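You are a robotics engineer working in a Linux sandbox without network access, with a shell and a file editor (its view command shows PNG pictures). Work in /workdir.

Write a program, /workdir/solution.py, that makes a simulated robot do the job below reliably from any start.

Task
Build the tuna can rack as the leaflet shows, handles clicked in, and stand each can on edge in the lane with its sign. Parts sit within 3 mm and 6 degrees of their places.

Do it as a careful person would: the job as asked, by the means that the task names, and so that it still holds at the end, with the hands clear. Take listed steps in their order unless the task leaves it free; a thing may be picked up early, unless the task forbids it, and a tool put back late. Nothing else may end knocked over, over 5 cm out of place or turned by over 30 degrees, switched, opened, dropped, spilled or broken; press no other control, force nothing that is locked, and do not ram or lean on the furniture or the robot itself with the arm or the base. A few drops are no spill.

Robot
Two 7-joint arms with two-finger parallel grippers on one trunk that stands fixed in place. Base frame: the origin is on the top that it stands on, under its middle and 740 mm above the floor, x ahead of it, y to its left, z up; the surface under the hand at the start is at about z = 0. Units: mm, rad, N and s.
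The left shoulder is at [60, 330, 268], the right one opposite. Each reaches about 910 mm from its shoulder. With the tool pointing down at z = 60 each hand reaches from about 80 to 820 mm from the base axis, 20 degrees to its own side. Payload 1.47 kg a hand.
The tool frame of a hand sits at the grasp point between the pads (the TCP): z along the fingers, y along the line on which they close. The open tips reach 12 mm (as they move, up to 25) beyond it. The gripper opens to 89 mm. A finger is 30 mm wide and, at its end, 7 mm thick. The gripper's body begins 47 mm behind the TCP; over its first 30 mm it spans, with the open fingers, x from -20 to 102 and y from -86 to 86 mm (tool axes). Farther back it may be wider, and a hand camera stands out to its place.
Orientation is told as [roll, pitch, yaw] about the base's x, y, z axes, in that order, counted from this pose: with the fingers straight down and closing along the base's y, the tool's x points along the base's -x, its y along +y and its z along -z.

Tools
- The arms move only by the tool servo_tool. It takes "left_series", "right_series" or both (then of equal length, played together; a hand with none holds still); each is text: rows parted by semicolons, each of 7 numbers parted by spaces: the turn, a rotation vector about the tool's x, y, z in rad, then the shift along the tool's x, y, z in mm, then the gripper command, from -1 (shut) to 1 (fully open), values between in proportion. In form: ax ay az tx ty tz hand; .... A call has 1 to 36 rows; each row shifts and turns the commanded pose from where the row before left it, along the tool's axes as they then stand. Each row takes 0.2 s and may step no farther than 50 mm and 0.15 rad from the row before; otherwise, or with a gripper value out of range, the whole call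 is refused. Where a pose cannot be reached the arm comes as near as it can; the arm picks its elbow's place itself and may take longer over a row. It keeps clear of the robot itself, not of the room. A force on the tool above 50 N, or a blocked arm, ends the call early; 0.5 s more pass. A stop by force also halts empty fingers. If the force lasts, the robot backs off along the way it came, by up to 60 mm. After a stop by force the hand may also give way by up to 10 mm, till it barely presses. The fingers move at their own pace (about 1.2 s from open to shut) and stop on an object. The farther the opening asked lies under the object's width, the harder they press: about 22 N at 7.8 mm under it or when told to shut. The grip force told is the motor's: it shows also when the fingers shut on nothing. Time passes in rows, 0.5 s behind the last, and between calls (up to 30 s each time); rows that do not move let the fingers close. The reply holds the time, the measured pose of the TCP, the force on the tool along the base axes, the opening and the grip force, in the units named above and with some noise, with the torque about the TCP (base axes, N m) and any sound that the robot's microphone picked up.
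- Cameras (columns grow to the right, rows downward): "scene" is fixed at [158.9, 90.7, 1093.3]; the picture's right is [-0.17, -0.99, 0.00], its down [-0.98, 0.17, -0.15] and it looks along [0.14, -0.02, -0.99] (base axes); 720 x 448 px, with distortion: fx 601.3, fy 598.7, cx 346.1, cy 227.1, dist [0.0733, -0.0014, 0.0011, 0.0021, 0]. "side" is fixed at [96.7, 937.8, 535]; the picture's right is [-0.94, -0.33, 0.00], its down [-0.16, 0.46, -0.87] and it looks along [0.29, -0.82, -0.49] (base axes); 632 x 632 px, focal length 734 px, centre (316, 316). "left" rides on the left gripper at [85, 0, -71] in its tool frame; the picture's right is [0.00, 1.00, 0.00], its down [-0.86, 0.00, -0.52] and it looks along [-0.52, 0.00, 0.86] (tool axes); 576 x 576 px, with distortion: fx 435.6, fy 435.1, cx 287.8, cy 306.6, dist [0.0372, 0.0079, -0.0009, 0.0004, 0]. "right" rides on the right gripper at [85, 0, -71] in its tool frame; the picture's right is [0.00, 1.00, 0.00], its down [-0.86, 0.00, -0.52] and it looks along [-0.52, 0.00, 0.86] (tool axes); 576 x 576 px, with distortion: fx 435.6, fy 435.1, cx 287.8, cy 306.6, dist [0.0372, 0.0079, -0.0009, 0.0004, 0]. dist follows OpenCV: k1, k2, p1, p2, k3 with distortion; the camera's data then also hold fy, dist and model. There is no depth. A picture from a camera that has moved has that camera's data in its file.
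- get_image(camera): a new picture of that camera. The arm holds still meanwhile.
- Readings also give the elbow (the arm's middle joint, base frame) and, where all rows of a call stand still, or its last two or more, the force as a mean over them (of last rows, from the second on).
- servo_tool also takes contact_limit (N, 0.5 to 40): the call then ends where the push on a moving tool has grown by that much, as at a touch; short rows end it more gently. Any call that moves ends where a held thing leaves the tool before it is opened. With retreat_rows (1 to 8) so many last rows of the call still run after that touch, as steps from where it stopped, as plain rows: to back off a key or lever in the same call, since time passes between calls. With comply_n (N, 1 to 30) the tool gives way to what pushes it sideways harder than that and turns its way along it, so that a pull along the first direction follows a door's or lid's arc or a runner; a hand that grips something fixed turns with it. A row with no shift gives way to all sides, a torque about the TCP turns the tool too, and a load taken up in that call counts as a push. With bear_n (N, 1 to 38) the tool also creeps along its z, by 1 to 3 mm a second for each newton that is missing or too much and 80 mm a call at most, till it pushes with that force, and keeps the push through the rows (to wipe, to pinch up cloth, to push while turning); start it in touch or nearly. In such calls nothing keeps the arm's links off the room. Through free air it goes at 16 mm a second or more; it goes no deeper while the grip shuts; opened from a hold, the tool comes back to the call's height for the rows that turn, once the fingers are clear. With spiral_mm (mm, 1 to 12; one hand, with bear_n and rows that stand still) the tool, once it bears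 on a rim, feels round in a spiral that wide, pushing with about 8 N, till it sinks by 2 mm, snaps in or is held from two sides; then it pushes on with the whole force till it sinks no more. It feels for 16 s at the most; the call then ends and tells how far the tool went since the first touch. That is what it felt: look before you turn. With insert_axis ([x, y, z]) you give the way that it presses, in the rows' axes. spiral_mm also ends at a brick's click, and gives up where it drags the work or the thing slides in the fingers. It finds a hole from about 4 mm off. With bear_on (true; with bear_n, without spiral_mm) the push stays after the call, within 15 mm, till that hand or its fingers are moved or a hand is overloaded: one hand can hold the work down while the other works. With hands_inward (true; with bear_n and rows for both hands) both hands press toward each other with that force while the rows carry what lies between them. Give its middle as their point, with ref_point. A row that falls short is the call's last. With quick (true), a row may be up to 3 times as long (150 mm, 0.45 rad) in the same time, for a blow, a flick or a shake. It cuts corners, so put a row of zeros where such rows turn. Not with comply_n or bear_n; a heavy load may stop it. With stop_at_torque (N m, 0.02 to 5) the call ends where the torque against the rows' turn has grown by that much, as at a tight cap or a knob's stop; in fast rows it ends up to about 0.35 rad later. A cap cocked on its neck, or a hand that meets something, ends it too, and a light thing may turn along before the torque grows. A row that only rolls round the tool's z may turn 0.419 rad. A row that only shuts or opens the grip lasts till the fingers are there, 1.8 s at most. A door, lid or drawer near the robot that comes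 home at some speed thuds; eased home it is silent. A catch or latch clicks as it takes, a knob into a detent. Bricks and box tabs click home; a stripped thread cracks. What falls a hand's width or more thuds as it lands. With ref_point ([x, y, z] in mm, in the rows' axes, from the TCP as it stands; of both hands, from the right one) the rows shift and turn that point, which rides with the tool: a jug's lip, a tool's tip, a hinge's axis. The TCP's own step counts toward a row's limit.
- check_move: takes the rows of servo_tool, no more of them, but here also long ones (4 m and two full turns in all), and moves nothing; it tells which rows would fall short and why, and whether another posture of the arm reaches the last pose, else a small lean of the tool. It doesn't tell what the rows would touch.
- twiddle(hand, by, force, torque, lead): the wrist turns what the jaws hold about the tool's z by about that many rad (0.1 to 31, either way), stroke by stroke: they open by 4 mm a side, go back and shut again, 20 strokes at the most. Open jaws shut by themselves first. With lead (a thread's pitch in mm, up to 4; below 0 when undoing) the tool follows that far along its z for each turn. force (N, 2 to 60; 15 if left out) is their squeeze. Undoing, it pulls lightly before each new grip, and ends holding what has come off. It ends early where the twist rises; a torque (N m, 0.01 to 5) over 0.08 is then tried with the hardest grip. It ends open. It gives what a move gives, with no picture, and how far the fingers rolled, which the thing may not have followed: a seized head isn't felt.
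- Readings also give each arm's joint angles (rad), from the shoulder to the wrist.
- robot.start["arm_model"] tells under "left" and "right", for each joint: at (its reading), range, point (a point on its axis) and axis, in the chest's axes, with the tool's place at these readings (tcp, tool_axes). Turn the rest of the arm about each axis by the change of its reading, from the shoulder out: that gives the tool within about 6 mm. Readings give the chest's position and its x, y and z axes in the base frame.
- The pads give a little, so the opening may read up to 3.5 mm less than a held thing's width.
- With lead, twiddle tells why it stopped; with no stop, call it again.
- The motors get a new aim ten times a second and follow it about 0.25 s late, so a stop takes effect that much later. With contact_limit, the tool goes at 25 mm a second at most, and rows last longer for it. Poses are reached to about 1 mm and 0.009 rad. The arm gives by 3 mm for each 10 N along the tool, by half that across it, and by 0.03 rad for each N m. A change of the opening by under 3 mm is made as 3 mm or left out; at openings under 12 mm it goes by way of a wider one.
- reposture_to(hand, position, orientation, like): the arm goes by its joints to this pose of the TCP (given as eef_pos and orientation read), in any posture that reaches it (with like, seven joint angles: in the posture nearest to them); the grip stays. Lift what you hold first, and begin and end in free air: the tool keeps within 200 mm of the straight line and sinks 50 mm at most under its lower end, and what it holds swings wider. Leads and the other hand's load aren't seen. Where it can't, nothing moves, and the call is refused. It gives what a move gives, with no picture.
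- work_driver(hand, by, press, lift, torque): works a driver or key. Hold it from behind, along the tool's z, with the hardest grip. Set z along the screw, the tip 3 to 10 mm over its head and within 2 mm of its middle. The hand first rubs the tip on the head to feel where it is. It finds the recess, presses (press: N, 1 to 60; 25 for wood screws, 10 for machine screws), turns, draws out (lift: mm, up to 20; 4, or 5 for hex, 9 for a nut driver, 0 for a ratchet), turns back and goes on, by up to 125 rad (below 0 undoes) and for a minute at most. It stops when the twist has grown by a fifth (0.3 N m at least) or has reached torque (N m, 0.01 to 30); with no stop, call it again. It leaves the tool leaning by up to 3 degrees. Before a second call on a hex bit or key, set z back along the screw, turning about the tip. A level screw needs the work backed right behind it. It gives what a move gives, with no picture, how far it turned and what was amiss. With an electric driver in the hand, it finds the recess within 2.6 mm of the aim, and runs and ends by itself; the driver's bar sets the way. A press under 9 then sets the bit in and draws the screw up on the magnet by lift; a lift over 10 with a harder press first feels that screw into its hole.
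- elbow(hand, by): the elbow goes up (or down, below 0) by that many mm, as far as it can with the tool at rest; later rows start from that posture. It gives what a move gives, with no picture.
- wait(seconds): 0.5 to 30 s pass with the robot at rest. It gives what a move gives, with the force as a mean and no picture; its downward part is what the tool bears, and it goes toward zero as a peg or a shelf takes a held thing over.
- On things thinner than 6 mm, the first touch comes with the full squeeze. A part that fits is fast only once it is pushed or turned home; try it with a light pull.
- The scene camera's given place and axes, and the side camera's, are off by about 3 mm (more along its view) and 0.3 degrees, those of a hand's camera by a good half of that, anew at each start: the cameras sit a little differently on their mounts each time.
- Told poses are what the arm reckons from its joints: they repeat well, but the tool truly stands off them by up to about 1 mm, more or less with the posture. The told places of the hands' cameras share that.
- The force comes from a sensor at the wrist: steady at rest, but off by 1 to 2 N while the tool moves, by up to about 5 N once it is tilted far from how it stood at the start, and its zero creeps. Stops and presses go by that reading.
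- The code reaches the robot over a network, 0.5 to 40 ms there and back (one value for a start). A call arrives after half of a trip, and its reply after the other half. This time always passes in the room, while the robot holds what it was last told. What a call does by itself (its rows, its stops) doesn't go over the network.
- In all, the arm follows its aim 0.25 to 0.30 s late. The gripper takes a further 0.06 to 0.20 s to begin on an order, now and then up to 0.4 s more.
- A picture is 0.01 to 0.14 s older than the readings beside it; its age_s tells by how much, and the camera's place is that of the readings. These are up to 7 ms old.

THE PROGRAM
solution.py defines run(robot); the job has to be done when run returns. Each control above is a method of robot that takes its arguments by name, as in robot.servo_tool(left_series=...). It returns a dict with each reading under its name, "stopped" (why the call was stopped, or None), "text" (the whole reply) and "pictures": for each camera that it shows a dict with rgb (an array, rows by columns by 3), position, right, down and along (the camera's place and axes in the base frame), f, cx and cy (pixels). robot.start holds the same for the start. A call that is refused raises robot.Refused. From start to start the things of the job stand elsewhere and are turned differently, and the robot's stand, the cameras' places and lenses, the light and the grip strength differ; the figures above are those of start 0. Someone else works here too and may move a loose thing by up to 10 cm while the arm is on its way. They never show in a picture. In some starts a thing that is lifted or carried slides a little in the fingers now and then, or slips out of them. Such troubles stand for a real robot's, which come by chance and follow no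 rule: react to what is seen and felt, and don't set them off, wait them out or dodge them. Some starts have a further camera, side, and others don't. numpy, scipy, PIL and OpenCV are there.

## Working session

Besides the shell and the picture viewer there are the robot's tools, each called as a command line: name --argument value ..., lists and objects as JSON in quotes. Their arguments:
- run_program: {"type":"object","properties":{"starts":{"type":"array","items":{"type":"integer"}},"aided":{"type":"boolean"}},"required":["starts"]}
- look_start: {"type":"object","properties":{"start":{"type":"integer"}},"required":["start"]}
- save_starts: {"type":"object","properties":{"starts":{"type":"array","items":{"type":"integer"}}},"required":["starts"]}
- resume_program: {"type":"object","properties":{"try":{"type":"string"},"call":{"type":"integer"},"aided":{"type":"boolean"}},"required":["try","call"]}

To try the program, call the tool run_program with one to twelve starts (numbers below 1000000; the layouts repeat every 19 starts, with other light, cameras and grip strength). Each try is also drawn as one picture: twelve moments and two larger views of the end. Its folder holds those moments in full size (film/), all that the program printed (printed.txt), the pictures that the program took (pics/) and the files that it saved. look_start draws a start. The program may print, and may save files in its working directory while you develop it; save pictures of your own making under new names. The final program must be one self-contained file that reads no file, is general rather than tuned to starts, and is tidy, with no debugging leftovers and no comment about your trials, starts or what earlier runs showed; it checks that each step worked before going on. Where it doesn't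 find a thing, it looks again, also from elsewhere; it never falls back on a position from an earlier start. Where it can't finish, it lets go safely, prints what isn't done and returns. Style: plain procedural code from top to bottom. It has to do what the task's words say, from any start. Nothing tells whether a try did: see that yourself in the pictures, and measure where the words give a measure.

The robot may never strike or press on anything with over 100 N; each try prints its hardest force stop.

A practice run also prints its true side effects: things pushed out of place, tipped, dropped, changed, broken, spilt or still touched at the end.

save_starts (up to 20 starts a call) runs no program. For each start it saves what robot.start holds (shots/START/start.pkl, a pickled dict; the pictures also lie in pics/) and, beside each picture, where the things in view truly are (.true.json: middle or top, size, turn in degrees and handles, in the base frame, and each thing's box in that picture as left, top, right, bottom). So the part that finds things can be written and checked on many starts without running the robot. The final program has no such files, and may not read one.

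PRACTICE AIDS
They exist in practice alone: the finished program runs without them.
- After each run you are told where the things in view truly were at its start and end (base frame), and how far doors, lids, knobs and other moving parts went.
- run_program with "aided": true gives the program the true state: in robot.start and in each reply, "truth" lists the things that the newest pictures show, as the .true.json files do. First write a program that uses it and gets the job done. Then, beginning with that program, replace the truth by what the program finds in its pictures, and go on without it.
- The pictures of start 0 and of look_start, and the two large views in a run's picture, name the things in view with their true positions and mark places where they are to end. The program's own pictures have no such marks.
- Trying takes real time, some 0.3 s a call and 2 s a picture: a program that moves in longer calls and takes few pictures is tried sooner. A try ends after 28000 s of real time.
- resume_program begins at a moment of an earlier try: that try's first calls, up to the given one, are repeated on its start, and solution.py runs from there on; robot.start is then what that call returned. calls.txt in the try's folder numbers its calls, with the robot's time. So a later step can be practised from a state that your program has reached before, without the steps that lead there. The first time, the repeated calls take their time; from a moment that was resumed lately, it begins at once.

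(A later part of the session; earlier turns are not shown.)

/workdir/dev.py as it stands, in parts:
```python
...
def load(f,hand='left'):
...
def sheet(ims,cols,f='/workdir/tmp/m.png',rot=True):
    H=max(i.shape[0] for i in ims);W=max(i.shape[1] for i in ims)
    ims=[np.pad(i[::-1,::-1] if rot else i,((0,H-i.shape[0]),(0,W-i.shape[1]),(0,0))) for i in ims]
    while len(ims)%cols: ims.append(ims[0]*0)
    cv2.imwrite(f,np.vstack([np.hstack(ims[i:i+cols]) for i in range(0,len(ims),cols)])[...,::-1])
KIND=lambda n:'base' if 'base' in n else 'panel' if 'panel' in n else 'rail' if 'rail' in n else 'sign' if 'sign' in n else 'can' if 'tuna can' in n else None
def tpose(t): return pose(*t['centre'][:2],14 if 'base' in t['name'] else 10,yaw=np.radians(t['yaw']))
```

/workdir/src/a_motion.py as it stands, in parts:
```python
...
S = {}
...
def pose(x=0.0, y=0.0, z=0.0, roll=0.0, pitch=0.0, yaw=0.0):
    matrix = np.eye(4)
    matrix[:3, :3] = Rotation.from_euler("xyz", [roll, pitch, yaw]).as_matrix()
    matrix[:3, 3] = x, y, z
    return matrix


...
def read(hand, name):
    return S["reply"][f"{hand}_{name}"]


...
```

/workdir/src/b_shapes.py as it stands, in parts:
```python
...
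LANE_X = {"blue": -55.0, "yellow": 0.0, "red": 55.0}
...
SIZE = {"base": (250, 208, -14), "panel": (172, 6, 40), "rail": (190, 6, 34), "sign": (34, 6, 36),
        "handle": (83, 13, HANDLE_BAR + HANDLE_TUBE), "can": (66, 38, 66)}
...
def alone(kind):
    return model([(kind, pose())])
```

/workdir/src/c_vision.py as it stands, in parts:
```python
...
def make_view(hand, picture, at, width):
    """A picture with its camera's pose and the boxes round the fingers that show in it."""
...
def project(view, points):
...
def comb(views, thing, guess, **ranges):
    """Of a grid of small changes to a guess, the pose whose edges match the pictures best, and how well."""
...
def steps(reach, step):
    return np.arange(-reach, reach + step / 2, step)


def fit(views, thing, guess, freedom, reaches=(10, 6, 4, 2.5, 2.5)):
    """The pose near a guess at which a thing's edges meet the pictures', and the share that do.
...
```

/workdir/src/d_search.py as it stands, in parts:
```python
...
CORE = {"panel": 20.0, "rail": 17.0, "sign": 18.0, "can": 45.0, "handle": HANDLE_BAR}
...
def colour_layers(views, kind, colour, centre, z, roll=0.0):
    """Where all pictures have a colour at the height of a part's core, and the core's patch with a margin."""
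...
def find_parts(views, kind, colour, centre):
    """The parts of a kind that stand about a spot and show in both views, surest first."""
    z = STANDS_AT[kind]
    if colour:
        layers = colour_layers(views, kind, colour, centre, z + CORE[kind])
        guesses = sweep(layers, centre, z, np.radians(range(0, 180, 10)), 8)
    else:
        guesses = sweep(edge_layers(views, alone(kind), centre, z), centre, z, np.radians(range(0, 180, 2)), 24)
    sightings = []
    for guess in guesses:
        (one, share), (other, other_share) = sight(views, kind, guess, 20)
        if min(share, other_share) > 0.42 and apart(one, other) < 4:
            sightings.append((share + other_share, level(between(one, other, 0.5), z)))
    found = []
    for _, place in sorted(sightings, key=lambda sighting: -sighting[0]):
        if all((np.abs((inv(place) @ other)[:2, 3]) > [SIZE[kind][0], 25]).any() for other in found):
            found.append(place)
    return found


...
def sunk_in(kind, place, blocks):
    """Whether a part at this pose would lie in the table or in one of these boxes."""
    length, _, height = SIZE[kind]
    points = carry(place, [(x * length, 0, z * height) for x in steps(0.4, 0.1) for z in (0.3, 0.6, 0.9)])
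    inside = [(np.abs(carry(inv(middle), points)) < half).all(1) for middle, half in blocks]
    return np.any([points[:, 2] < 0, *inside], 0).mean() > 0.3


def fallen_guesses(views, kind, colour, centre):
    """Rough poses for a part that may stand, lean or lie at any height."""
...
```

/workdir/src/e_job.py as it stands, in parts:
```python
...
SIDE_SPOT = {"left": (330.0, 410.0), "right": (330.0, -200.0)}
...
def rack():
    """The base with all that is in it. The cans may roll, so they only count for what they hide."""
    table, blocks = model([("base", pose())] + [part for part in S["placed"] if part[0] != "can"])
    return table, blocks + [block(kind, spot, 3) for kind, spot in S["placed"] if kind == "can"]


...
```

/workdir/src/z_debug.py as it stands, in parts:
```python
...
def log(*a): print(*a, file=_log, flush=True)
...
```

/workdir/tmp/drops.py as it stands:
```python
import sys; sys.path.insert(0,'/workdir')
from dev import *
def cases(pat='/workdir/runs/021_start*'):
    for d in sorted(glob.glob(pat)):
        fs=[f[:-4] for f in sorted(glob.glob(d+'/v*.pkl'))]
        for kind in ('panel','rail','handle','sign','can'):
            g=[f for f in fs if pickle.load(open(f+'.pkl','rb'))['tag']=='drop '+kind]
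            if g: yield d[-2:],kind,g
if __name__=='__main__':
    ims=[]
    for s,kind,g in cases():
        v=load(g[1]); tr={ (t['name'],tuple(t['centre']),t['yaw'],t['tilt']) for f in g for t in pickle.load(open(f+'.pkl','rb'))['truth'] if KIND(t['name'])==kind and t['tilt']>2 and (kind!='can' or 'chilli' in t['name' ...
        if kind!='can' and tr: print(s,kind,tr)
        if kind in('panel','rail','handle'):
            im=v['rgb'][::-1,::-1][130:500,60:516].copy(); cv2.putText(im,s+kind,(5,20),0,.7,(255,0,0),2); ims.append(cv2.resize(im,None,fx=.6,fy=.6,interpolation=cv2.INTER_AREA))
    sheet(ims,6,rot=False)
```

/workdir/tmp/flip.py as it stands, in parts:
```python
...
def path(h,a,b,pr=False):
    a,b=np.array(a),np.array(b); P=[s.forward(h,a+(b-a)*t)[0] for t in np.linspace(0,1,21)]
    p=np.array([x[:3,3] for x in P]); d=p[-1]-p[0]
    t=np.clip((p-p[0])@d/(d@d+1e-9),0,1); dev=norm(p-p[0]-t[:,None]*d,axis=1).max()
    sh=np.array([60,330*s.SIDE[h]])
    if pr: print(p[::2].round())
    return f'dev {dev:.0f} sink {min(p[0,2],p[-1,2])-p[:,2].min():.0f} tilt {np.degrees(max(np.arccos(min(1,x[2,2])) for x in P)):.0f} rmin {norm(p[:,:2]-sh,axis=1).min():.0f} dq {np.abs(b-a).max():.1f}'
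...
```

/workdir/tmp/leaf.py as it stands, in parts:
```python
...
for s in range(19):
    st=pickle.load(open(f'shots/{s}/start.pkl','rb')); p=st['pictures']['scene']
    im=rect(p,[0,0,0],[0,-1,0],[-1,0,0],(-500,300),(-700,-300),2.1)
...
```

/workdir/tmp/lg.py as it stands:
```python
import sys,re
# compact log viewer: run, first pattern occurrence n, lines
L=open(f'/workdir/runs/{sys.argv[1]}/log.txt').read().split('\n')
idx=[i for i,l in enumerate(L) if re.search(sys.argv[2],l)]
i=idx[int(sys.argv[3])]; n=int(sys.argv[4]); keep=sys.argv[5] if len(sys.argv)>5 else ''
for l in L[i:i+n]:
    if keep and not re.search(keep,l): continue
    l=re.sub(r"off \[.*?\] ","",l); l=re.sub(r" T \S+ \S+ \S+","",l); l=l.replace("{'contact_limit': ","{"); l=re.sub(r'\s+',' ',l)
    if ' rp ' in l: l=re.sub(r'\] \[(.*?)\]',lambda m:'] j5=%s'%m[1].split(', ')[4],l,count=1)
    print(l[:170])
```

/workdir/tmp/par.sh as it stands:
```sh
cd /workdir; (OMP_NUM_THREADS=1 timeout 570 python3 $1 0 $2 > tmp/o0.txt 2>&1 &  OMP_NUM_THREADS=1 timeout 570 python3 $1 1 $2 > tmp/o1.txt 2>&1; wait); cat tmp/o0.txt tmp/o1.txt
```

```bash
cd /workdir && sed -n '/^CELL/,/^STANDS_AT/p;/^def colour_layers/,/^def sweep/p' keep/src_018/d_search.py; cat > tmp/t14.py <<'E'
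import sys; sys.path.insert(0,'/workdir')
from dev import *
NAME={'blue':'brine','yellow':'oil','red':'chilli'}
def surveys(pats=('runs/01[89]_start*','runs/024_start*')):
  for d in sorted(sum([glob.glob(p) for p in pats],[])):
    fs=sorted(glob.glob(f'{d}/v*.pkl')); ms=[]
    for f in fs[:45]:
        m=pickle.load(open(f,'rb'))
        if m['side']=='right' and abs(m['hand'][2,3]-340)<3 and m['truth']: ms.append(f[:-4])
        if len(ms)==2: yield d[5:],ms; break
if __name__=='__main__':
  for d,fs in list(surveys())[int(sys.argv[1])::2]:
    vs=[load(f) for f in fs]; out=''
    T={(t['name'],tuple(t['centre'])) for v in vs for t in v['truth']}
    for kind in sys.argv[2].split(','):
      for c in LANE_X:
        P=find_parts(vs,kind,c,SIDE_SPOT['right']); tt=[np.array(p) for n,p in T if NAME[c] in n and kind in n]
        ok=sum(any(norm(p[:2,3]-t[:2])<5 for p in P) for t in tt)
        out+='.' if ok==len(tt)==len(P) else f' {kind}-{c}:{ok}/{len(tt)}+{len(P)-ok} '
    print(d[-2:],out,end=' | ')
E
sh tmp/par.sh tmp/t14.py sign,can
```

```text
CELL, SPAN = 2.0, 300.0
STANDS_AT = {"panel": 10.0, "rail": 10.0, "sign": 10.0, "can": 10.0, "handle": 11.5}
def colour_layers(views, kind, colour, centre, z):
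    """Where all pictures have a colour in a level cut through a part, and the part's patch with a margin."""
    length, width, height = {"can": (56, 36, 45), "sign": (34, 6, 34), "handle": (74, 10, HANDLE_BAR)}[kind]
    flats = [from_above(view, tint(view["image"], colour), centre, z + height) for view in views]
    field = np.min([flat * seen for flat, seen in flats], 0)
    field = cv2.morphologyEx(field, cv2.MORPH_CLOSE, np.ones((9, 9) if kind == "can" else (2, 2)))
    x, y = np.mgrid[-length / 2 - 12:length / 2 + 13:CELL, -width / 2 - 12:width / 2 + 13:CELL]
    inside = (np.abs(x) <= length / 2) & (np.abs(y) <= width / 2)
    weights = np.where(inside, 1 / inside.sum(), -(0.5 if kind == "can" else 2.0) / (~inside).sum())
    return [(field + 0j, (x + 1j * y).ravel(), weights.ravel(), 0)]


def sweep(layers, centre, z, yaws, count):
20  sign-blue:0/1+0 ..... | 26  sign-blue:0/1+1  sign-yellow:1/1+2  sign-red:1/1+1 ... | 37  sign-blue:0/1+0 ..... | 41  sign-blue:0/1+0 ..... | 46  sign-blue:0/1+0 ..... | 49  sign-blue:0/1+0 ... can-yellow:2/2+1 . | 53  sign-blue:0/1+0 ..... | 58  sign-blue:0/1+0 ... can-yellow:2/2+1 . | 60  sign-blue:0/1+0 . sign-red:1/1+1 ... | 62  sign-blue:0/1+0 ..... | 65  sign-blue:0/1+0 ..... | 67  sign-blue:0/1+0  sign-yellow:1/1+1  sign-red:1/1+1 . can-yellow:2/2+1 . | 23  sign-blue:0/1+1 . sign-red:1/1+1 ... | 33  sign-blue:0/1+0 ..... | 29  sign-blue:0/1+0 ..... | 43  sign-blue:0/1+0 . sign-red:1/1+1 ... | 47  sign-blue:0/1+0 ..... | 50  sign-blue:0/1+0 .. can-blue:2/2+1 .. | 57  sign-blue:0/1+0 ..... | 59  sign-blue:0/1+0 .. can-blue:1/2+0 .. | 61  sign-blue:0/1+1  sign-yellow:1/1+1  sign-red:1/1+1 ... | 63  sign-blue:0/1+0  sign-yellow:1/1+1 .... | 66  sign-blue:0/1+2  sign-yellow:0/1+0 .... | 68  sign-blue:0/1+0 ... can-yellow:2/2+1 .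 | 
```

```bash
cd /workdir && python3 - <<'E'
d=open('src/d_search.py').read()
d=d.replace('''layers = colour_layers(views, kind, colour, centre, z + CORE[kind])''','''layers = colour_layers(views, kind, colour, centre, z + (34 if kind == "sign" else CORE[kind]))''')
open('src/d_search.py','w').write(d)
E
sh tmp/par.sh tmp/t14.py sign; echo; python3 tmp/lg.py 024_start64 GRAB 0 75 'TOUCH|STOP|SHOVE|grabbed|w [0-9.]+ [12][0-9]\.' | head -24; echo; python3 tmp/lg.py 024_start64 GRAB 1 50 'TOUCH|STOP|SHOVE|grabbed|LOST|HAND|w [0-9.]+ [12][0-9]\.| rp ' | tail -14;  python3 tmp/fv.py 024_start64:1,2,3,9
```

```text
20 ... | 26 ... | 37 ... | 41 ... | 46 ... | 49 ... | 53 ... | 58 ... | 60 ... | 62 ... | 65 ... | 67 ... | 23 ... | 33 ... | 29 ... | 43 ... | 47 ... | 50  sign-blue:1/1+1  sign-yellow:1/1+1 . | 57  sign-blue:1/1+1 .. | 59 . sign-yellow:1/1+1 . | 61 ... | 63 ... | 66 ... | 68 ... | 
 t369.2 l [282.4 490.3 54.0 | -438 4 60] F 0.4 1.5 0.2 w 50.8 0.4 {3} TOUCH 
 t386.9 l [392.7 496.7 54.3 | -445 3 58] F 0.3 0.8 0.9 w 50.8 0.1 {3} TOUCH 
 t404.2 l [267.6 483.5 43.4 | -440 2 56] F 0.5 1.2 0.2 w 50.8 0.1 {3} TOUCH 
 t422.0 l [407.1 498.2 53.8 | -438 1 56] F 0.1 1.7 1.0 w 50.8 0.3 {3} TOUCH 
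 t439.1 l [309.4 491.5 54.5 | -443 0 58] F 0.2 1.6 -0.4 w 51.1 0.0 {4} TOUCH 
 t457.1 l [365.3 489.3 43.3 | -442 2 58] F 0.4 0.8 0.1 w 50.8 0.1 {3} TOUCH 
 t474.9 l [337.9 487.9 43.4 | -443 2 59] F 0.6 1.1 0.2 w 50.8 0.1 {3} TOUCH 
 grabbed False
 SHOVE (65, 0)
 t484.9 l [338.0 477.6 140.1 | -4 -2 63] F -0.3 0.5 0.3 w 0.0 11.6 
 t489.6 l [338.0 477.6 57.8 | -4 -2 63] F -0.5 0.3 0.5 w 0.0 12.7 {4} 

 t554.4 l rp [335.5 484.8 170.0 | 0 0 59] j5=0.007 w 88.8 
 t565.1 l [335.5 487.1 43.2 | -428 -2 57] F 0.8 0.8 0.6 w 50.8 0.0 {3} TOUCH 
 t573.4 l rp [445.3 491.3 170.0 | 0 0 59] j5=0.01 w 50.8 
 t584.5 l [445.2 493.9 43.2 | -433 2 59] F 0.8 0.8 0.5 w 50.8 0.1 {3} TOUCH 
 t592.3 l rp [320.5 483.9 170.0 | 0 0 59] j5=0.014 w 50.8 
 t602.4 l [320.2 486.4 43.2 | -431 3 59] F 0.6 0.9 0.4 w 50.8 0.0 {3} TOUCH 
 t610.8 l rp [460.2 492.2 170.0 | 0 0 59] j5=0.009 w 50.8 
 t624.1 l [460.5 491.3 37.5 | -437 0 64] F 1.3 -1.0 0.5 w 40.4 22.7 
 t628.6 l [460.3 491.4 117.0 | -433 0 61] F 0.6 1.4 -0.6 w 40.0 22.2 {10} 
 grabbed [-70.0 20.0 -19.0 | 1571 0 0]
 HAND OVER
 t630.0 l [460.9 491.2 169.4 | 2 -2 61] F -0.3 0.5 0.1 w 40.0 22.1 
LOST [484.4 55.7 207.9 | -2 0 1435] stopped (left hand): the held thing left the tool; the commanded pose is now the measured one None
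 t637.6 r rp [330.0 -380.0 250.0 | 0 0 -1571] j5=-0.005 w 88.8 
```

View /workdir/tmp/m.png

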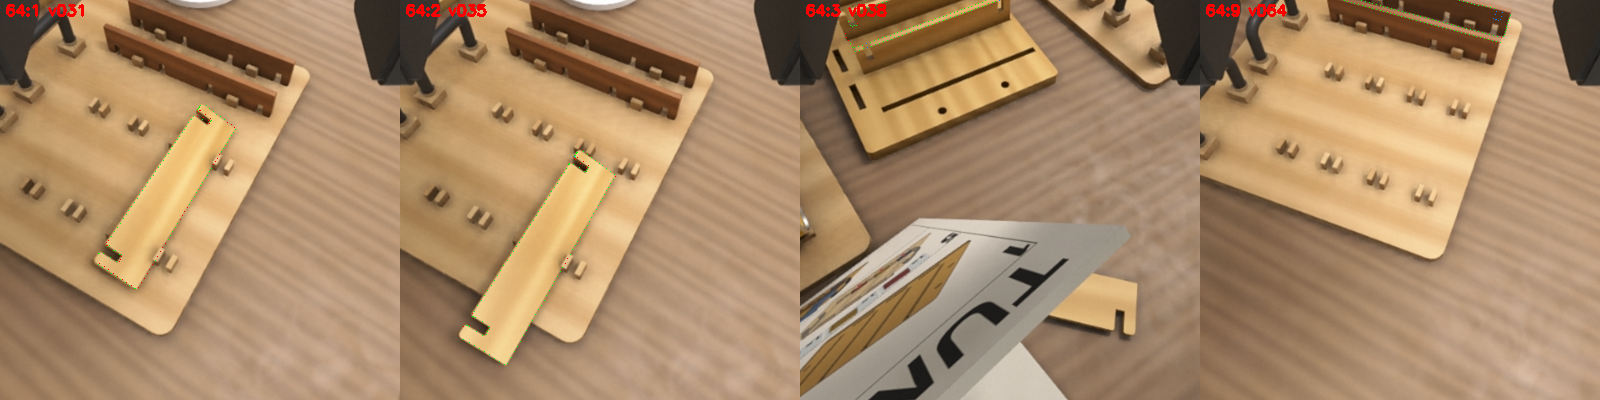

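```bash
cd /workdir && cat > tmp/t15.py <<'E'
import sys; sys.path.insert(0,'/workdir')
from dev import *
ims=[]
for s in (0,7,10,17):
    st=pickle.load(open(f'shots/{s}/start.pkl','rb'))
    for cam in ('side','scene'):
        if cam not in st['pictures']: continue
        p=st['pictures'][cam]; v=make_view('left',p,pose(z=9999),89); im=p['rgb'].copy()
        for x,col in ((450,(0,255,0)),(500,(255,0,255)),(550,(255,0,0)),(600,(0,0,255))):
            for z in ((0,200) if cam=='side' else (0,)):
                u=project(v,[(x,y,z) for y in range(-300,400,12 if z else 4)]).round().astype(int)
                for a in u: cv2.circle(im,tuple(map(int,a)),1,col,-1)
        cv2.putText(im,f'{s}',(5,25),0,.8,(255,0,0),2); ims.append(cv2.resize(im,None,fx=.75,fy=.75,interpolation=cv2.INTER_AREA))
sheet(ims,3,rot=False)
E
python3 tmp/t15.py
```

```text
(no output)
```

View /workdir/tmp/m.png

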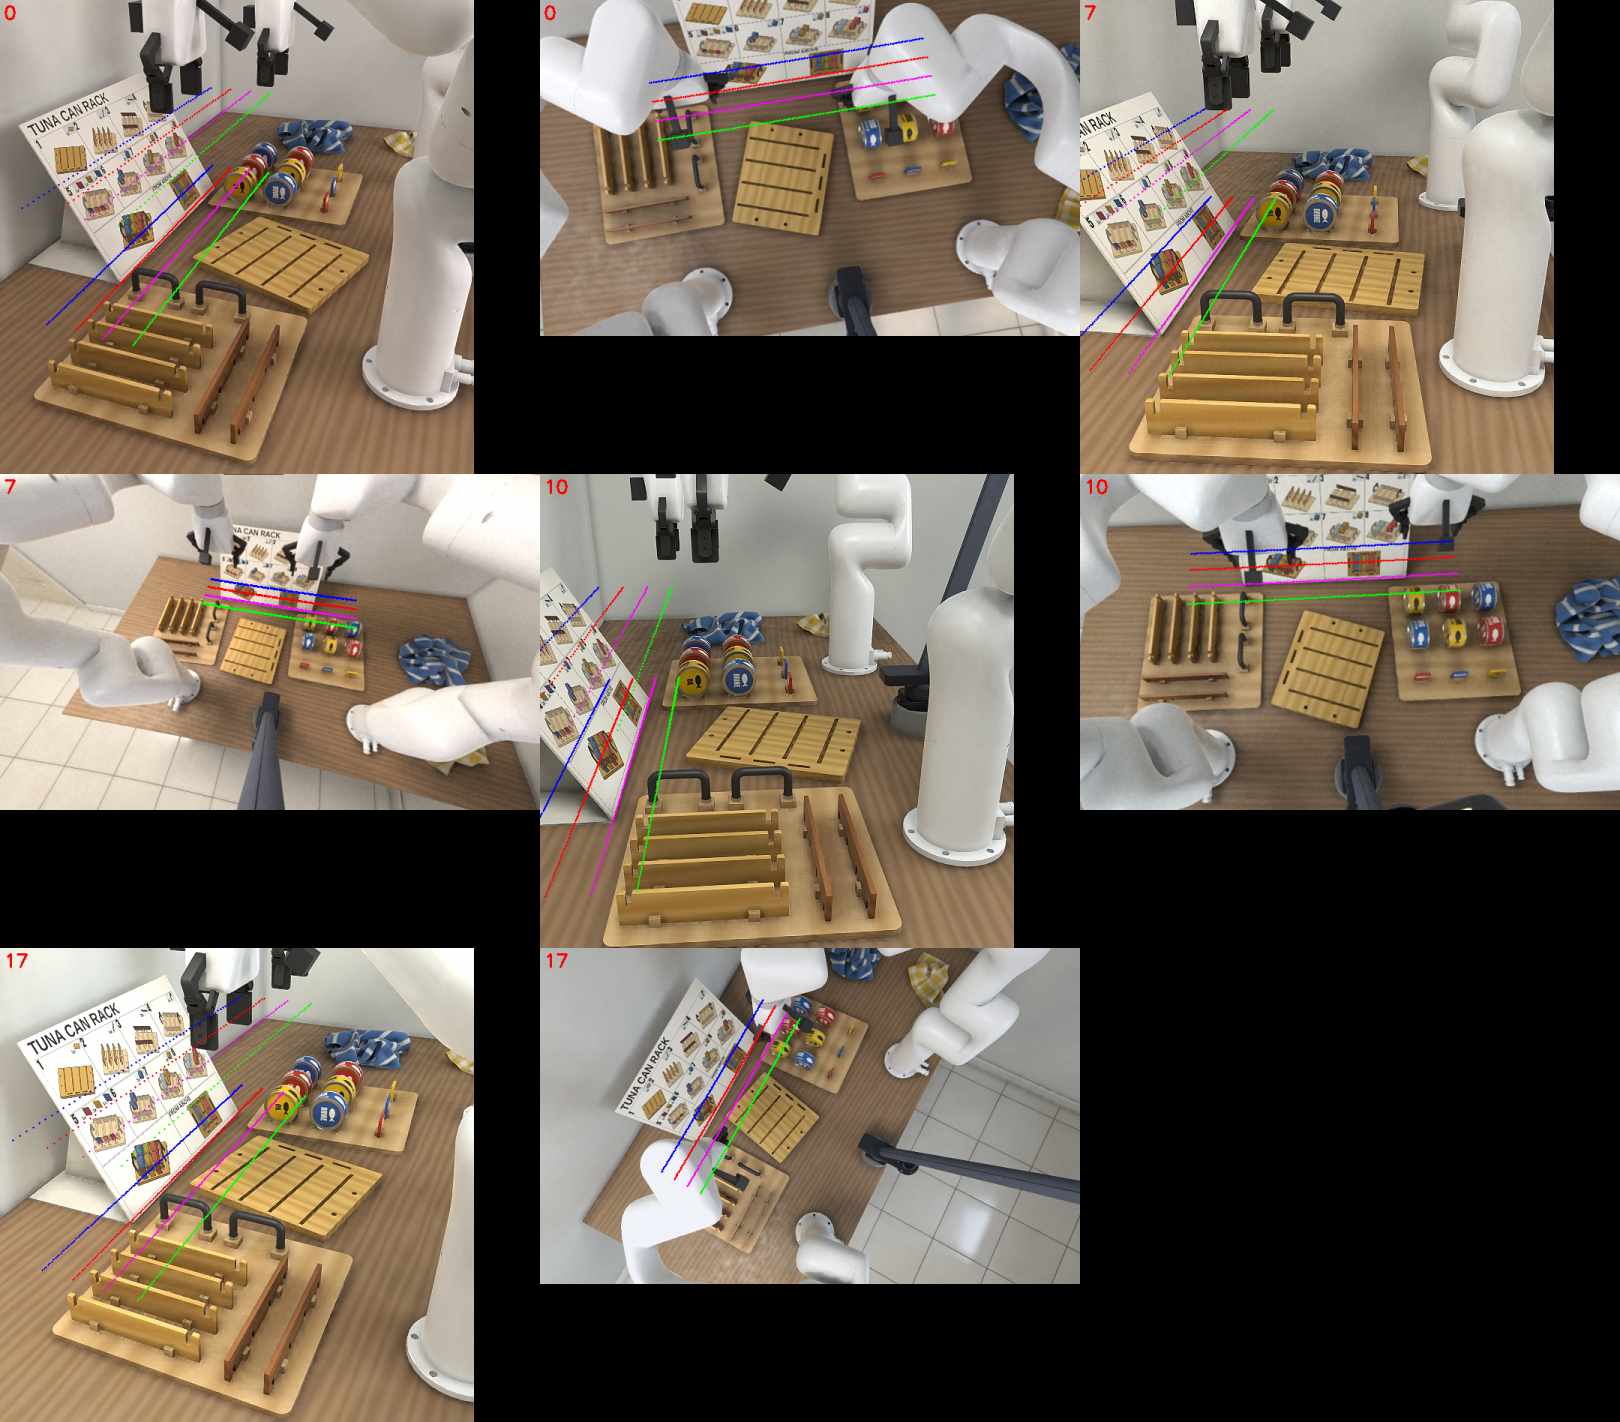

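```bash
cd /workdir && cat > tmp/ds.py <<'E'
import sys,re; sys.path.insert(0,'/workdir'); sys.path.insert(0,'/workdir/tmp')
from dev import *
import drops
def triples():
    """name, kind, colour, files"""
    for s,kind,g in drops.cases(): yield f'021_{s}{kind}',kind,{'handle':'dark','sign':'blue','can':'red'}.get(kind),g
    for d in sorted(glob.glob('/workdir/runs/02[3-9]_start*')+glob.glob('/workdir/runs/0[3-9]?_start*')):
        looks=[]; j=0
        for l in open(d+'/log.txt'):
            if l.startswith('PICK'): _,n,kind,colour=l.split()
            if l.startswith('  look'):
                f=d+'/'+l.split()[1]; z=pickle.load(open(f+'.pkl','rb'))['hand'][2,3]
                looks=looks+[f] if abs(z-280)<3 else []
                if len(looks)==3: yield f'{d[-11:-8] if d[-8]=="_" else d[-12:-9]}_{d.split("start")[1]}:{j}',kind,None if colour=='None' else colour,looks; looks=[]; j+=1
def setup(g):
    vs=[load(f) for f in g]; c=np.mean([v['hand'][:2,3] for v in (vs[0],vs[-1])],0)
    S['base']=vs[0]['base']; S['placed']=vs[0]['placed']
    for v in vs:
        for t in v['truth'] or []:
            if 'base' in t['name']: S['base']=tpose(t)
    return vs,c,[(S['base']@m,h) for m,h in rack()[1]]
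def truths(vs,kind,colour):
    key={'blue':'brine','yellow':'oil','red':'chilli'}.get(colour,'')
    return sorted({(tuple(t['centre']),t['yaw'],t['tilt']) for v in vs for t in v['truth'] or [] if KIND(t['name'])==kind and key in t['name']})
def sightings(views,kind,colour,centre,blocks):
    table, own = alone(kind)
    ends = table[np.abs(table[:, 3]) < 0.5]
    thing, turn = (np.vstack([table, ends, ends]), own), 6 / max(SIZE[kind][0], 40)
    aside = steps(6 if colour else 2, 2)
    rough = [comb(views, thing, guess, x=steps(9 if colour else 18, 1.5), y=aside, z=aside) for guess in fallen_guesses(views, kind, colour, centre) if not sunk_in(kind, guess, blocks)]
    out=[]
    for place, r in sorted(rough, key=lambda result: -result[1])[:120]:
        place = comb(views, thing, place, x=steps(1.5, 1.5), y=steps(3, 1.5), z=steps(1.5, 1.5), roll=steps(0.15, 0.15), yaw=steps(turn, turn))[0]
        out.append(fit(views, thing, place, [3, 3, 3, 0.1, 0.002 if kind == "can" else 0.1, 0.1], (5, 4, 2.5, 2.5)))
    return out
if __name__=='__main__':
    T=list(triples()); os.makedirs('/workdir/tmp/ds',exist_ok=True)
    P=[t for t in T if t[2] is None]; C=[t for t in T if t[2] and t[0].startswith('021')]+[t for t in T if t[2] and not t[0].startswith('021')][::7]
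    print(len(P),len(C),flush=True)
    for name,kind,colour,g in (P+C)[int(sys.argv[1])::2]:
        f=f'/workdir/tmp/ds/{name}.pkl'
        if os.path.exists(f): continue
        vs,c,blocks=setup(g); pickle.dump((name,kind,colour,g,sightings(vs,kind,colour,c,blocks)),open(f,'wb'))
E
(OMP_NUM_THREADS=1 python3 tmp/ds.py 0 > tmp/o0.txt 2>&1 &  OMP_NUM_THREADS=1 python3 tmp/ds.py 1 > tmp/o1.txt 2>&1; wait; cat tmp/o0.txt; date)
```

```text
Still running in the background as job /tmp/bash_jobs.1000/03d6feef1510 (pid 5854).
```

```bash
cd /workdir; ls /tmp/bash_jobs.1000/03d6feef1510; cat /tmp/bash_jobs.1000/03d6feef1510/rc 2>/dev/null; ls tmp/ds | wc -l; wc -l src/*.py; nproc; cat tmp/ds.py
```

```text
pid
stderr
stdout
waiter
15
  204 src/a_motion.py
  140 src/b_shapes.py
  178 src/c_vision.py
   42 src/collect.py
  170 src/d_search.py
  552 src/e_job.py
   30 src/ex10.py
   18 src/ex11.py
   51 src/ex5.py
   38 src/ex6.py
   28 src/ex7.py
   34 src/ex8.py
   22 src/ex9.py
   98 src/z_debug.py
 1605 total
2
import sys,re; sys.path.insert(0,'/workdir'); sys.path.insert(0,'/workdir/tmp')
from dev import *
import drops
def triples():
    """name, kind, colour, files"""
    for s,kind,g in drops.cases(): yield f'021_{s}{kind}',kind,{'handle':'dark','sign':'blue','can':'red'}.get(kind),g
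    for d in sorted(glob.glob('/workdir/runs/02[3-9]_start*')+glob.glob('/workdir/runs/0[3-9]?_start*')):
        looks=[]; j=0
        for l in open(d+'/log.txt'):
            if l.startswith('PICK'): _,n,kind,colour=l.split()
            if l.startswith('  look'):
                f=d+'/'+l.split()[1]; z=pickle.load(open(f+'.pkl','rb'))['hand'][2,3]
                looks=looks+[f] if abs(z-280)<3 else []
                if len(looks)==3: yield f'{d[-11:-8] if d[-8]=="_" else d[-12:-9]}_{d.split("start")[1]}:{j}',kind,None if colour=='None' else colour,looks; looks=[]; j+=1
def setup(g):
    vs=[load(f) for f in g]; c=np.mean([v['hand'][:2,3] for v in (vs[0],vs[-1])],0)
    S['base']=vs[0]['base']; S['placed']=vs[0]['placed']
    for v in vs:
        for t in v['truth'] or []:
            if 'base' in t['name']: S['base']=tpose(t)
    return vs,c,[(S['base']@m,h) for m,h in rack()[1]]
def truths(vs,kind,colour):
    key={'blue':'brine','yellow':'oil','red':'chilli'}.get(colour,'')
    return sorted({(tuple(t['centre']),t['yaw'],t['tilt']) for v in vs for t in v['truth'] or [] if KIND(t['name'])==kind and key in t['name']})
def sightings(views,kind,colour,centre,blocks):
    table, own = alone(kind)
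    ends = table[np.abs(table[:, 3]) < 0.5]
    thing, turn = (np.vstack([table, ends, ends]), own), 6 / max(SIZE[kind][0], 40)
    aside = steps(6 if colour else 2, 2)
    rough = [comb(views, thing, guess, x=steps(9 if colour else 18, 1.5), y=aside, z=aside) for guess in fallen_guesses(views, kind, colour, centre) if not sunk_in(kind, guess, blocks)]
    out=[]
    for place, r in sorted(rough, key=lambda result: -result[1])[:120]:
        place = comb(views, thing, place, x=steps(1.5, 1.5), y=steps(3, 1.5), z=steps(1.5, 1.5), roll=steps(0.15, 0.15), yaw=steps(turn, turn))[0]
        out.append(fit(views, thing, place, [3, 3, 3, 0.1, 0.002 if kind == "can" else 0.1, 0.1], (5, 4, 2.5, 2.5)))
    return out
if __name__=='__main__':
    T=list(triples()); os.makedirs('/workdir/tmp/ds',exist_ok=True)
    P=[t for t in T if t[2] is None]; C=[t for t in T if t[2] and t[0].startswith('021')]+[t for t in T if t[2] and not t[0].startswith('021')][::7]
    print(len(P),len(C),flush=True)
    for name,kind,colour,g in (P+C)[int(sys.argv[1])::2]:
        f=f'/workdir/tmp/ds/{name}.pkl'
        if os.path.exists(f): continue
        vs,c,blocks=setup(g); pickle.dump((name,kind,colour,g,sightings(vs,kind,colour,c,blocks)),open(f,'wb'))
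```

```bash
cd /workdir; cat src/a_motion.py src/b_shapes.py
```

```text
"""Builds the tuna can rack from its leaflet and stands the cans in their lanes.

Poses are 4 x 4 matrices in mm. A hand's frame is its tool frame with z turned
up, so its camera rides on its -x side. A part's frame lies in the middle of its
underside, x along it, y through it; the base's lies in the middle of its top.
"""
import cv2
import numpy as np
from numpy.linalg import inv, norm
from scipy import fft
from scipy.optimize import least_squares
from scipy.spatial.transform import Rotation

S = {}
TOOL = np.diag([-1.0, 1.0, -1.0, 1.0])
SIDE = {"left": 1, "right": -1}
OTHER = {"left": "right", "right": "left"}
OPEN = 89.0
TRAVEL_Z = 170.0


class GiveUp(Exception):
    """A step could not be done."""


class OutOfReach(GiveUp):
    """An arm cannot get to a pose."""


class Lost(Exception):
    """A hand no longer has its part."""


# ---------------------------------------------------------------- poses

def pose(x=0.0, y=0.0, z=0.0, roll=0.0, pitch=0.0, yaw=0.0):
    matrix = np.eye(4)
    matrix[:3, :3] = Rotation.from_euler("xyz", [roll, pitch, yaw]).as_matrix()
    matrix[:3, 3] = x, y, z
    return matrix


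def numbers(matrix):
    return np.r_[matrix[:3, 3], Rotation.from_matrix(matrix[:3, :3]).as_euler("xyz")]


def level(matrix, z=None):
    x, y, height, _, _, yaw = numbers(matrix)
    return pose(x, y, height if z is None else z, yaw=yaw)


def carry(matrix, points):
    return np.asarray(points, float) @ matrix[:3, :3].T + matrix[:3, 3]


def between(start, goal, share):
    change = inv(start) @ goal
    change[:3, :3] = (Rotation.from_matrix(change[:3, :3]) ** share).as_matrix()
    change[:3, 3] *= share
    return start @ change


def apart(one, other):
    return norm(one[:2, 3] - other[:2, 3])


QUARTER = np.pi / 2
HALF_TURN = pose(yaw=np.pi)


# ---------------------------------------------------------------- arms

def read(hand, name):
    return S["reply"][f"{hand}_{name}"]


def where(hand):
    return pose(*read(hand, "eef_pos"), *read(hand, "orientation"))


def hear(reply):
    """Keep a reply, and notice a click or a load that has gone."""
    S["reply"] = reply
    S["clicked"] |= "snap" in reply.get("heard", "")
    for hand, thickness in S["load"].items():
        if read(hand, "gripper_width") < thickness - 4:
            raise Lost(hand)


def move(hand, goal=None, width=None, step=45.0, rest=0, **options):
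    """Servo straight to a pose. True if the move was not stopped."""
    start = S["aim"][hand]
    goal = start if goal is None else goal
    if width is not None:
        S["grip"][hand] = width / (OPEN / 2) - 1
    change = inv(start) @ goal
    turn = Rotation.from_matrix(change[:3, :3]).as_rotvec()
    count = int(np.clip(np.ceil(max(norm(change[:3, 3]) / step, norm(turn) / 0.14)), 1, 36 - rest))
    flip = np.diag(TOOL)[:3]
    rows = [np.r_[flip * turn, flip * Rotation.from_rotvec(-turn * i / count).apply(change[:3, 3])] / count
            for i in range(count)] + [np.zeros(6)] * rest
    text = "; ".join(" ".join(f"{value:.6f}" for value in [*row, S["grip"][hand]]) for row in rows)
    hear(S["robot"].servo_tool(**{f"{hand}_series": text}, **options))
    S["aim"][hand] = goal
    if S["reply"]["stopped"]:
        way = goal[:3, 3] - start[:3, 3]
        share = (where(hand)[:3, 3] - start[:3, 3]) @ way / max(way @ way, 1.0)
        reached = between(start, goal, share)
        S["aim"][hand] = reached if norm((where(hand) - reached)[:3, 3]) < 1.5 else where(hand)
    return not S["reply"]["stopped"]


def rise(hand, z):
    """Go straight up to a height, unless the hand is there already."""
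    if where(hand)[2, 3] < z - 2:
        move(hand, level(S["aim"][hand], z))


def forward(hand, joints):
    """The hand's pose at these joint angles, with the joints' places and axes."""
    model = S["robot"].start["arm_model"][hand]
    chain = pose(*S["robot"].start["chest position"])
    points, axes = [], []
    for point, axis, angle in zip(np.array(model["point"]), np.array(model["axis"]), joints - model["at"]):
        points.append(carry(chain, point))
        axes.append(chain[:3, :3] @ axis)
        link = np.eye(4)
        link[:3, :3] = Rotation.from_rotvec(axis * angle).as_matrix()
        link[:3, 3] = point - link[:3, :3] @ point
        chain = chain @ link
    tool = pose(*model["tcp"])
    tool[:3, :3] = np.array(model["tool_axes"]).T
    return chain @ tool @ TOOL, np.array(points), np.array(axes)


def solve_joints(hand, goal, joints, fixed):
    """Joint angles for a pose, one joint kept as given, and their room to the limits."""
    joints = np.array(joints, float)
    free = np.arange(7) != fixed
    for _ in range(40):
        got, points, axes = forward(hand, joints)
        error = np.r_[(goal - got)[:3, 3] / 300, Rotation.from_matrix(goal[:3, :3] @ got[:3, :3].T).as_rotvec()]
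        if norm(error) < 1e-3:
            break
        jacobian = np.vstack([np.cross(axes, got[:3, 3] - points).T / 300, axes.T])[:, free]
        change = np.linalg.solve(jacobian.T @ jacobian + 1e-4 * np.eye(6), jacobian.T @ error)
        joints[free] += change * min(1.0, 0.4 / np.abs(change).max())
    joints[6] = (joints[6] + np.pi) % (2 * np.pi) - np.pi
    low, high = np.array(S["robot"].start["arm_model"][hand]["range"]).T
    room = np.minimum(joints - low, high - joints) - [0, 0, 0, 0, 0, 0, 0.15]
    return joints, room.min() if norm(error) < 1e-3 else -1.0


def bearing(hand, place):
    """The direction from the arm's shoulder to a pose."""
    shoulder = S["robot"].start["arm_model"][hand]["point"][0]
    return np.arctan2(place[1, 3] - shoulder[1], place[0, 3] - shoulder[0])


def reposture(hand, goal, joints):
    """Go to a pose by the joints, in shorter legs where the arm finds no way. True if the hand got there."""
    start, done = np.array(read(hand, "joint angles")), 0.0
    while done < 1:
        for leg in (1, 0.5, 0.33, 0.2, 0.12, 0.08, 0.04):
            share = min(done + leg, 1)
            via = start + (joints - start) * share
            place = goal if share == 1 else forward(hand, via)[0]
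            x, y, z, *angles = map(float, numbers(place))
            try:
                hear(S["robot"].reposture_to(hand=hand, position=[x, y, z], orientation=angles, like=via.tolist()))
                break
            except S["robot"].Refused:
                pass
        else:
            return False
        if S["reply"]["stopped"]:
            S["aim"][hand] = where(hand)
            return False
        S["aim"][hand], done = place, share
    return True


def travel(hand, goals, z):
    """Go to a height over whichever of these poses suits the arm best, and return that pose.

    Close to its shoulder the arm needs its wrist turned over; with a load it avoids changing that.
    """
    choices = []
    for goal in goals:
        swing = -SIDE[hand] * bearing(hand, goal)
        for seed, fixed in (([swing, -0.3, 0, 2.5, 0, 1, 0], 2), ([swing + 0.9, -0.4, -0.9, 2.7, 2.6, -0.7, 0], 4)):
            joints, room = solve_joints(hand, goal, seed, fixed)
            way = np.abs(joints - read(hand, "joint angles"))
            flips = way[4] > 1.5
            cost = way.max() + 0.2 * way.sum() + 20 * max(0.25 - room, 0)
            cost += 10 * (flips if hand in S["load"] else fixed == 4)
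            if room > 0.06:
                choices.append((cost, goal, joints, fixed, TRAVEL_Z + 30 * flips))
    for _, goal, joints, fixed, height in sorted(choices, key=lambda choice: choice[0]):
        rise(hand, height)
        for over in (level(goal, max(z, height)), level(goal, 150)):
            if reposture(hand, over, solve_joints(hand, over, joints, fixed)[0]) and move(hand, level(goal, z), rest=2):
                return goal
    raise OutOfReach(f"the {hand} arm cannot get to {goals[0][:3, 3].round()}")


# ---------------------------------------------------------------- shapes
# A shape is a table of edge points. A row holds the point, the edge's direction, the normals of the two
# faces that meet there, a radius (for the outline of something round, whose axis the point lies on)
# and whether the second face looks to the darker side (1), to the lighter (-1) or to either (0).

UP = (0.0, 0.0, 1.0)
NONE = (0.0, 0.0, 0.0)


def edge(start, end, first=NONE, second=NONE, radius=0.0, dark=0):
    start, way = np.array(start, float), np.subtract(end, start)
    length = norm(way)
    count = max(3, int(length / 4)) if length > 4 else 1
    rim = min(0.5, 1.5 / length)
    return [[*(start + share * way), *(way / length), *first, *second, radius, dark]
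            for share in np.linspace(rim, 1 - rim, count)]


def opening(corners, dark=1):
    """The rim of an opening in the base's top, corners counter-clockwise."""
    rows = []
    for (x0, y0), (x1, y1) in zip(corners, np.roll(corners, -1, 0)):
        inward = np.array([y0 - y1, x1 - x0, 0]) / np.hypot(x1 - x0, y1 - y0)
        rows += edge((x0, y0, 0), (x1, y1, 0), UP, inward, dark=dark)
    return rows


def oblong(x, y, length, width):
    return [(x + a * length / 2, y + b * width / 2) for a, b in ((-1, -1), (1, -1), (1, 1), (-1, 1))]


def arc(x, y, radius, first, last, count):
    angles = np.radians(np.linspace(first, last, count))
    return list(zip(x + radius * np.cos(angles), y + radius * np.sin(angles)))


def base_shape():
    rows = opening(oblong(0, 0, 250, 208)[::-1], dark=0)
    for x in PANEL_X:
        rows += opening(oblong(x, MIDDLE_Y, 7, 173))
    for x in LANE_X.values():
        rows += opening(oblong(x, SIGN_Y, 35, 7))
    for x in HANDLE_X:
        for y in (MIDDLE_Y - 35, MIDDLE_Y + 35):
            rows += opening(arc(x, y, 4.6, 0, 337.5, 16))
    return np.array(rows)


def plate_shape(half):
    """A 6 mm plate from the +x half of its outline, going round from the underside to the top."""
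    corners = np.array(half + [(-x, z) for x, z in half[::-1]], float)
    ways = np.roll(corners, -1, 0) - corners
    normals = np.c_[ways[:, 1], 0 * ways[:, 0], -ways[:, 0]] / norm(ways, axis=1)[:, None]
    rows = []
    for i, ((x, z), (dx, dz)) in enumerate(zip(corners, ways)):
        if np.hypot(dx, dz) > 4:
            for y in (-3, 3):
                rows += edge((x, y, z), (x + dx, y, z + dz), normals[i], (0, y / 3, 0))
        if np.cross(normals[i], normals[i - 1])[1] > 0 and z > 0:
            rows += edge((x, -3, z), (x, 3, z), normals[i], normals[i - 1]) * 2
    return np.array(rows)


def handle_shape():
    half = [(35, HANDLE_FOOT)] + arc(35 - HANDLE_BEND, HANDLE_BAR - HANDLE_BEND, HANDLE_BEND, 0, 90, 7)
    line = half + [(-x, z) for x, z in half[::-1]]
    rows = []
    for side in (-1, 1):
        for (x0, z0), (x1, z1) in zip(line, line[1:]):
            rows += edge((x0, 0, z0), (x1, 0, z1), radius=side * HANDLE_TUBE, dark=1)
        for end in (-1, 1):
            x, z = end * (35 - HANDLE_BEND), HANDLE_BAR - HANDLE_BEND
            rows += edge((x, -1, z), (x, 1, z), (end, 0, 1), radius=side * (HANDLE_BEND + HANDLE_TUBE), dark=1) * 4
        ring = arc(35 * side, 0, HANDLE_TUBE, 0, 360, 37)
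        for (x0, y0), (x1, y1) in zip(ring, ring[1:]):
            outward = np.array([y1 - y0, x0 - x1, 0]) / np.hypot(x1 - x0, y1 - y0)
            rows += edge((x0, y0, HANDLE_FOOT), (x1, y1, HANDLE_FOOT), outward, outward, dark=-1)
    return np.array(rows)


def can_shape():
    rows = [row for side in (-1, 1) for row in edge((0, -15, 33), (0, 15, 33), radius=side * 32.5) * 3]
    ring = arc(0, 33, 32.7, 0, 360, 55)
    for (x0, z0), (x1, z1) in zip(ring, ring[1:]):
        outward = np.array([x0 + x1, 0, z0 + z1 - 66]) / 65.4
        for y in (-CAN_LABEL, CAN_LABEL):
            rows += edge((x0, y, z0), (x1, y, z1), outward, outward)
    return np.array(rows)


MIDDLE_Y, SIGN_Y = 12.0, -90.0
PANEL_X = (-82.5, -27.5, 27.5, 82.5)
HANDLE_X = (-111.0, 111.0)
LANE_X = {"blue": -55.0, "yellow": 0.0, "red": 55.0}
HANDLE_FOOT, HANDLE_BAR, HANDLE_BEND, HANDLE_TUBE = 14.0, 51.0, 11.0, 5.9
CAN_LABEL = 16.0
BASE_TOP, TRAY_TOP = 14.0, 10.0

SHAPE = {
    "base": base_shape(),
    "panel": plate_shape([(86, 0)] + arc(83, 37, 3, 0, 90, 4) + [
        (79.5, 40), (78, 38.5), (78, 24), (71, 24), (71, 38.5), (69.5, 40)]),
    "rail": plate_shape([(24, 0), (24, 14), (31, 14), (31, 0), (79, 0), (79, 14), (86, 14), (86, 0),
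                         (95, 0), (95, 34)]),
    "sign": plate_shape([(17, 0), (17, 36)]),
    "handle": handle_shape(),
    "can": can_shape(),
}
SIZE = {"base": (250, 208, -14), "panel": (172, 6, 40), "rail": (190, 6, 34), "sign": (34, 6, 36),
        "handle": (83, 13, HANDLE_BAR + HANDLE_TUBE), "can": (66, 38, 66)}


def block(kind, place, margin=1.2):
    """The box round a part, as its middle's pose and its half sizes."""
    return place @ pose(z=SIZE[kind][2] / 2), np.abs(SIZE[kind]) / 2 + margin


def shifted(shape, place):
    moved = shape.copy()
    moved[:, :12] = (shape[:, :12].reshape(-1, 3) @ place[:3, :3].T).reshape(-1, 12)
    moved[:, :3] += place[:3, 3]
    return moved


def model(parts):
    """The edges and boxes of some parts, given as kind and pose, that make one thing."""
    blocks = [block(kind, place) for kind, place in parts]
    tables = []
    for i, (kind, place) in enumerate(parts):
        table = shifted(SHAPE[kind], place)
        for middle, half in blocks[:i] + blocks[i + 1:]:
            table = table[(np.abs(carry(inv(middle), table[:, :3])) > half).any(1)]
        tables.append(table)
    return np.vstack(tables), blocks


def alone(kind):
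    return model([(kind, pose())])
```

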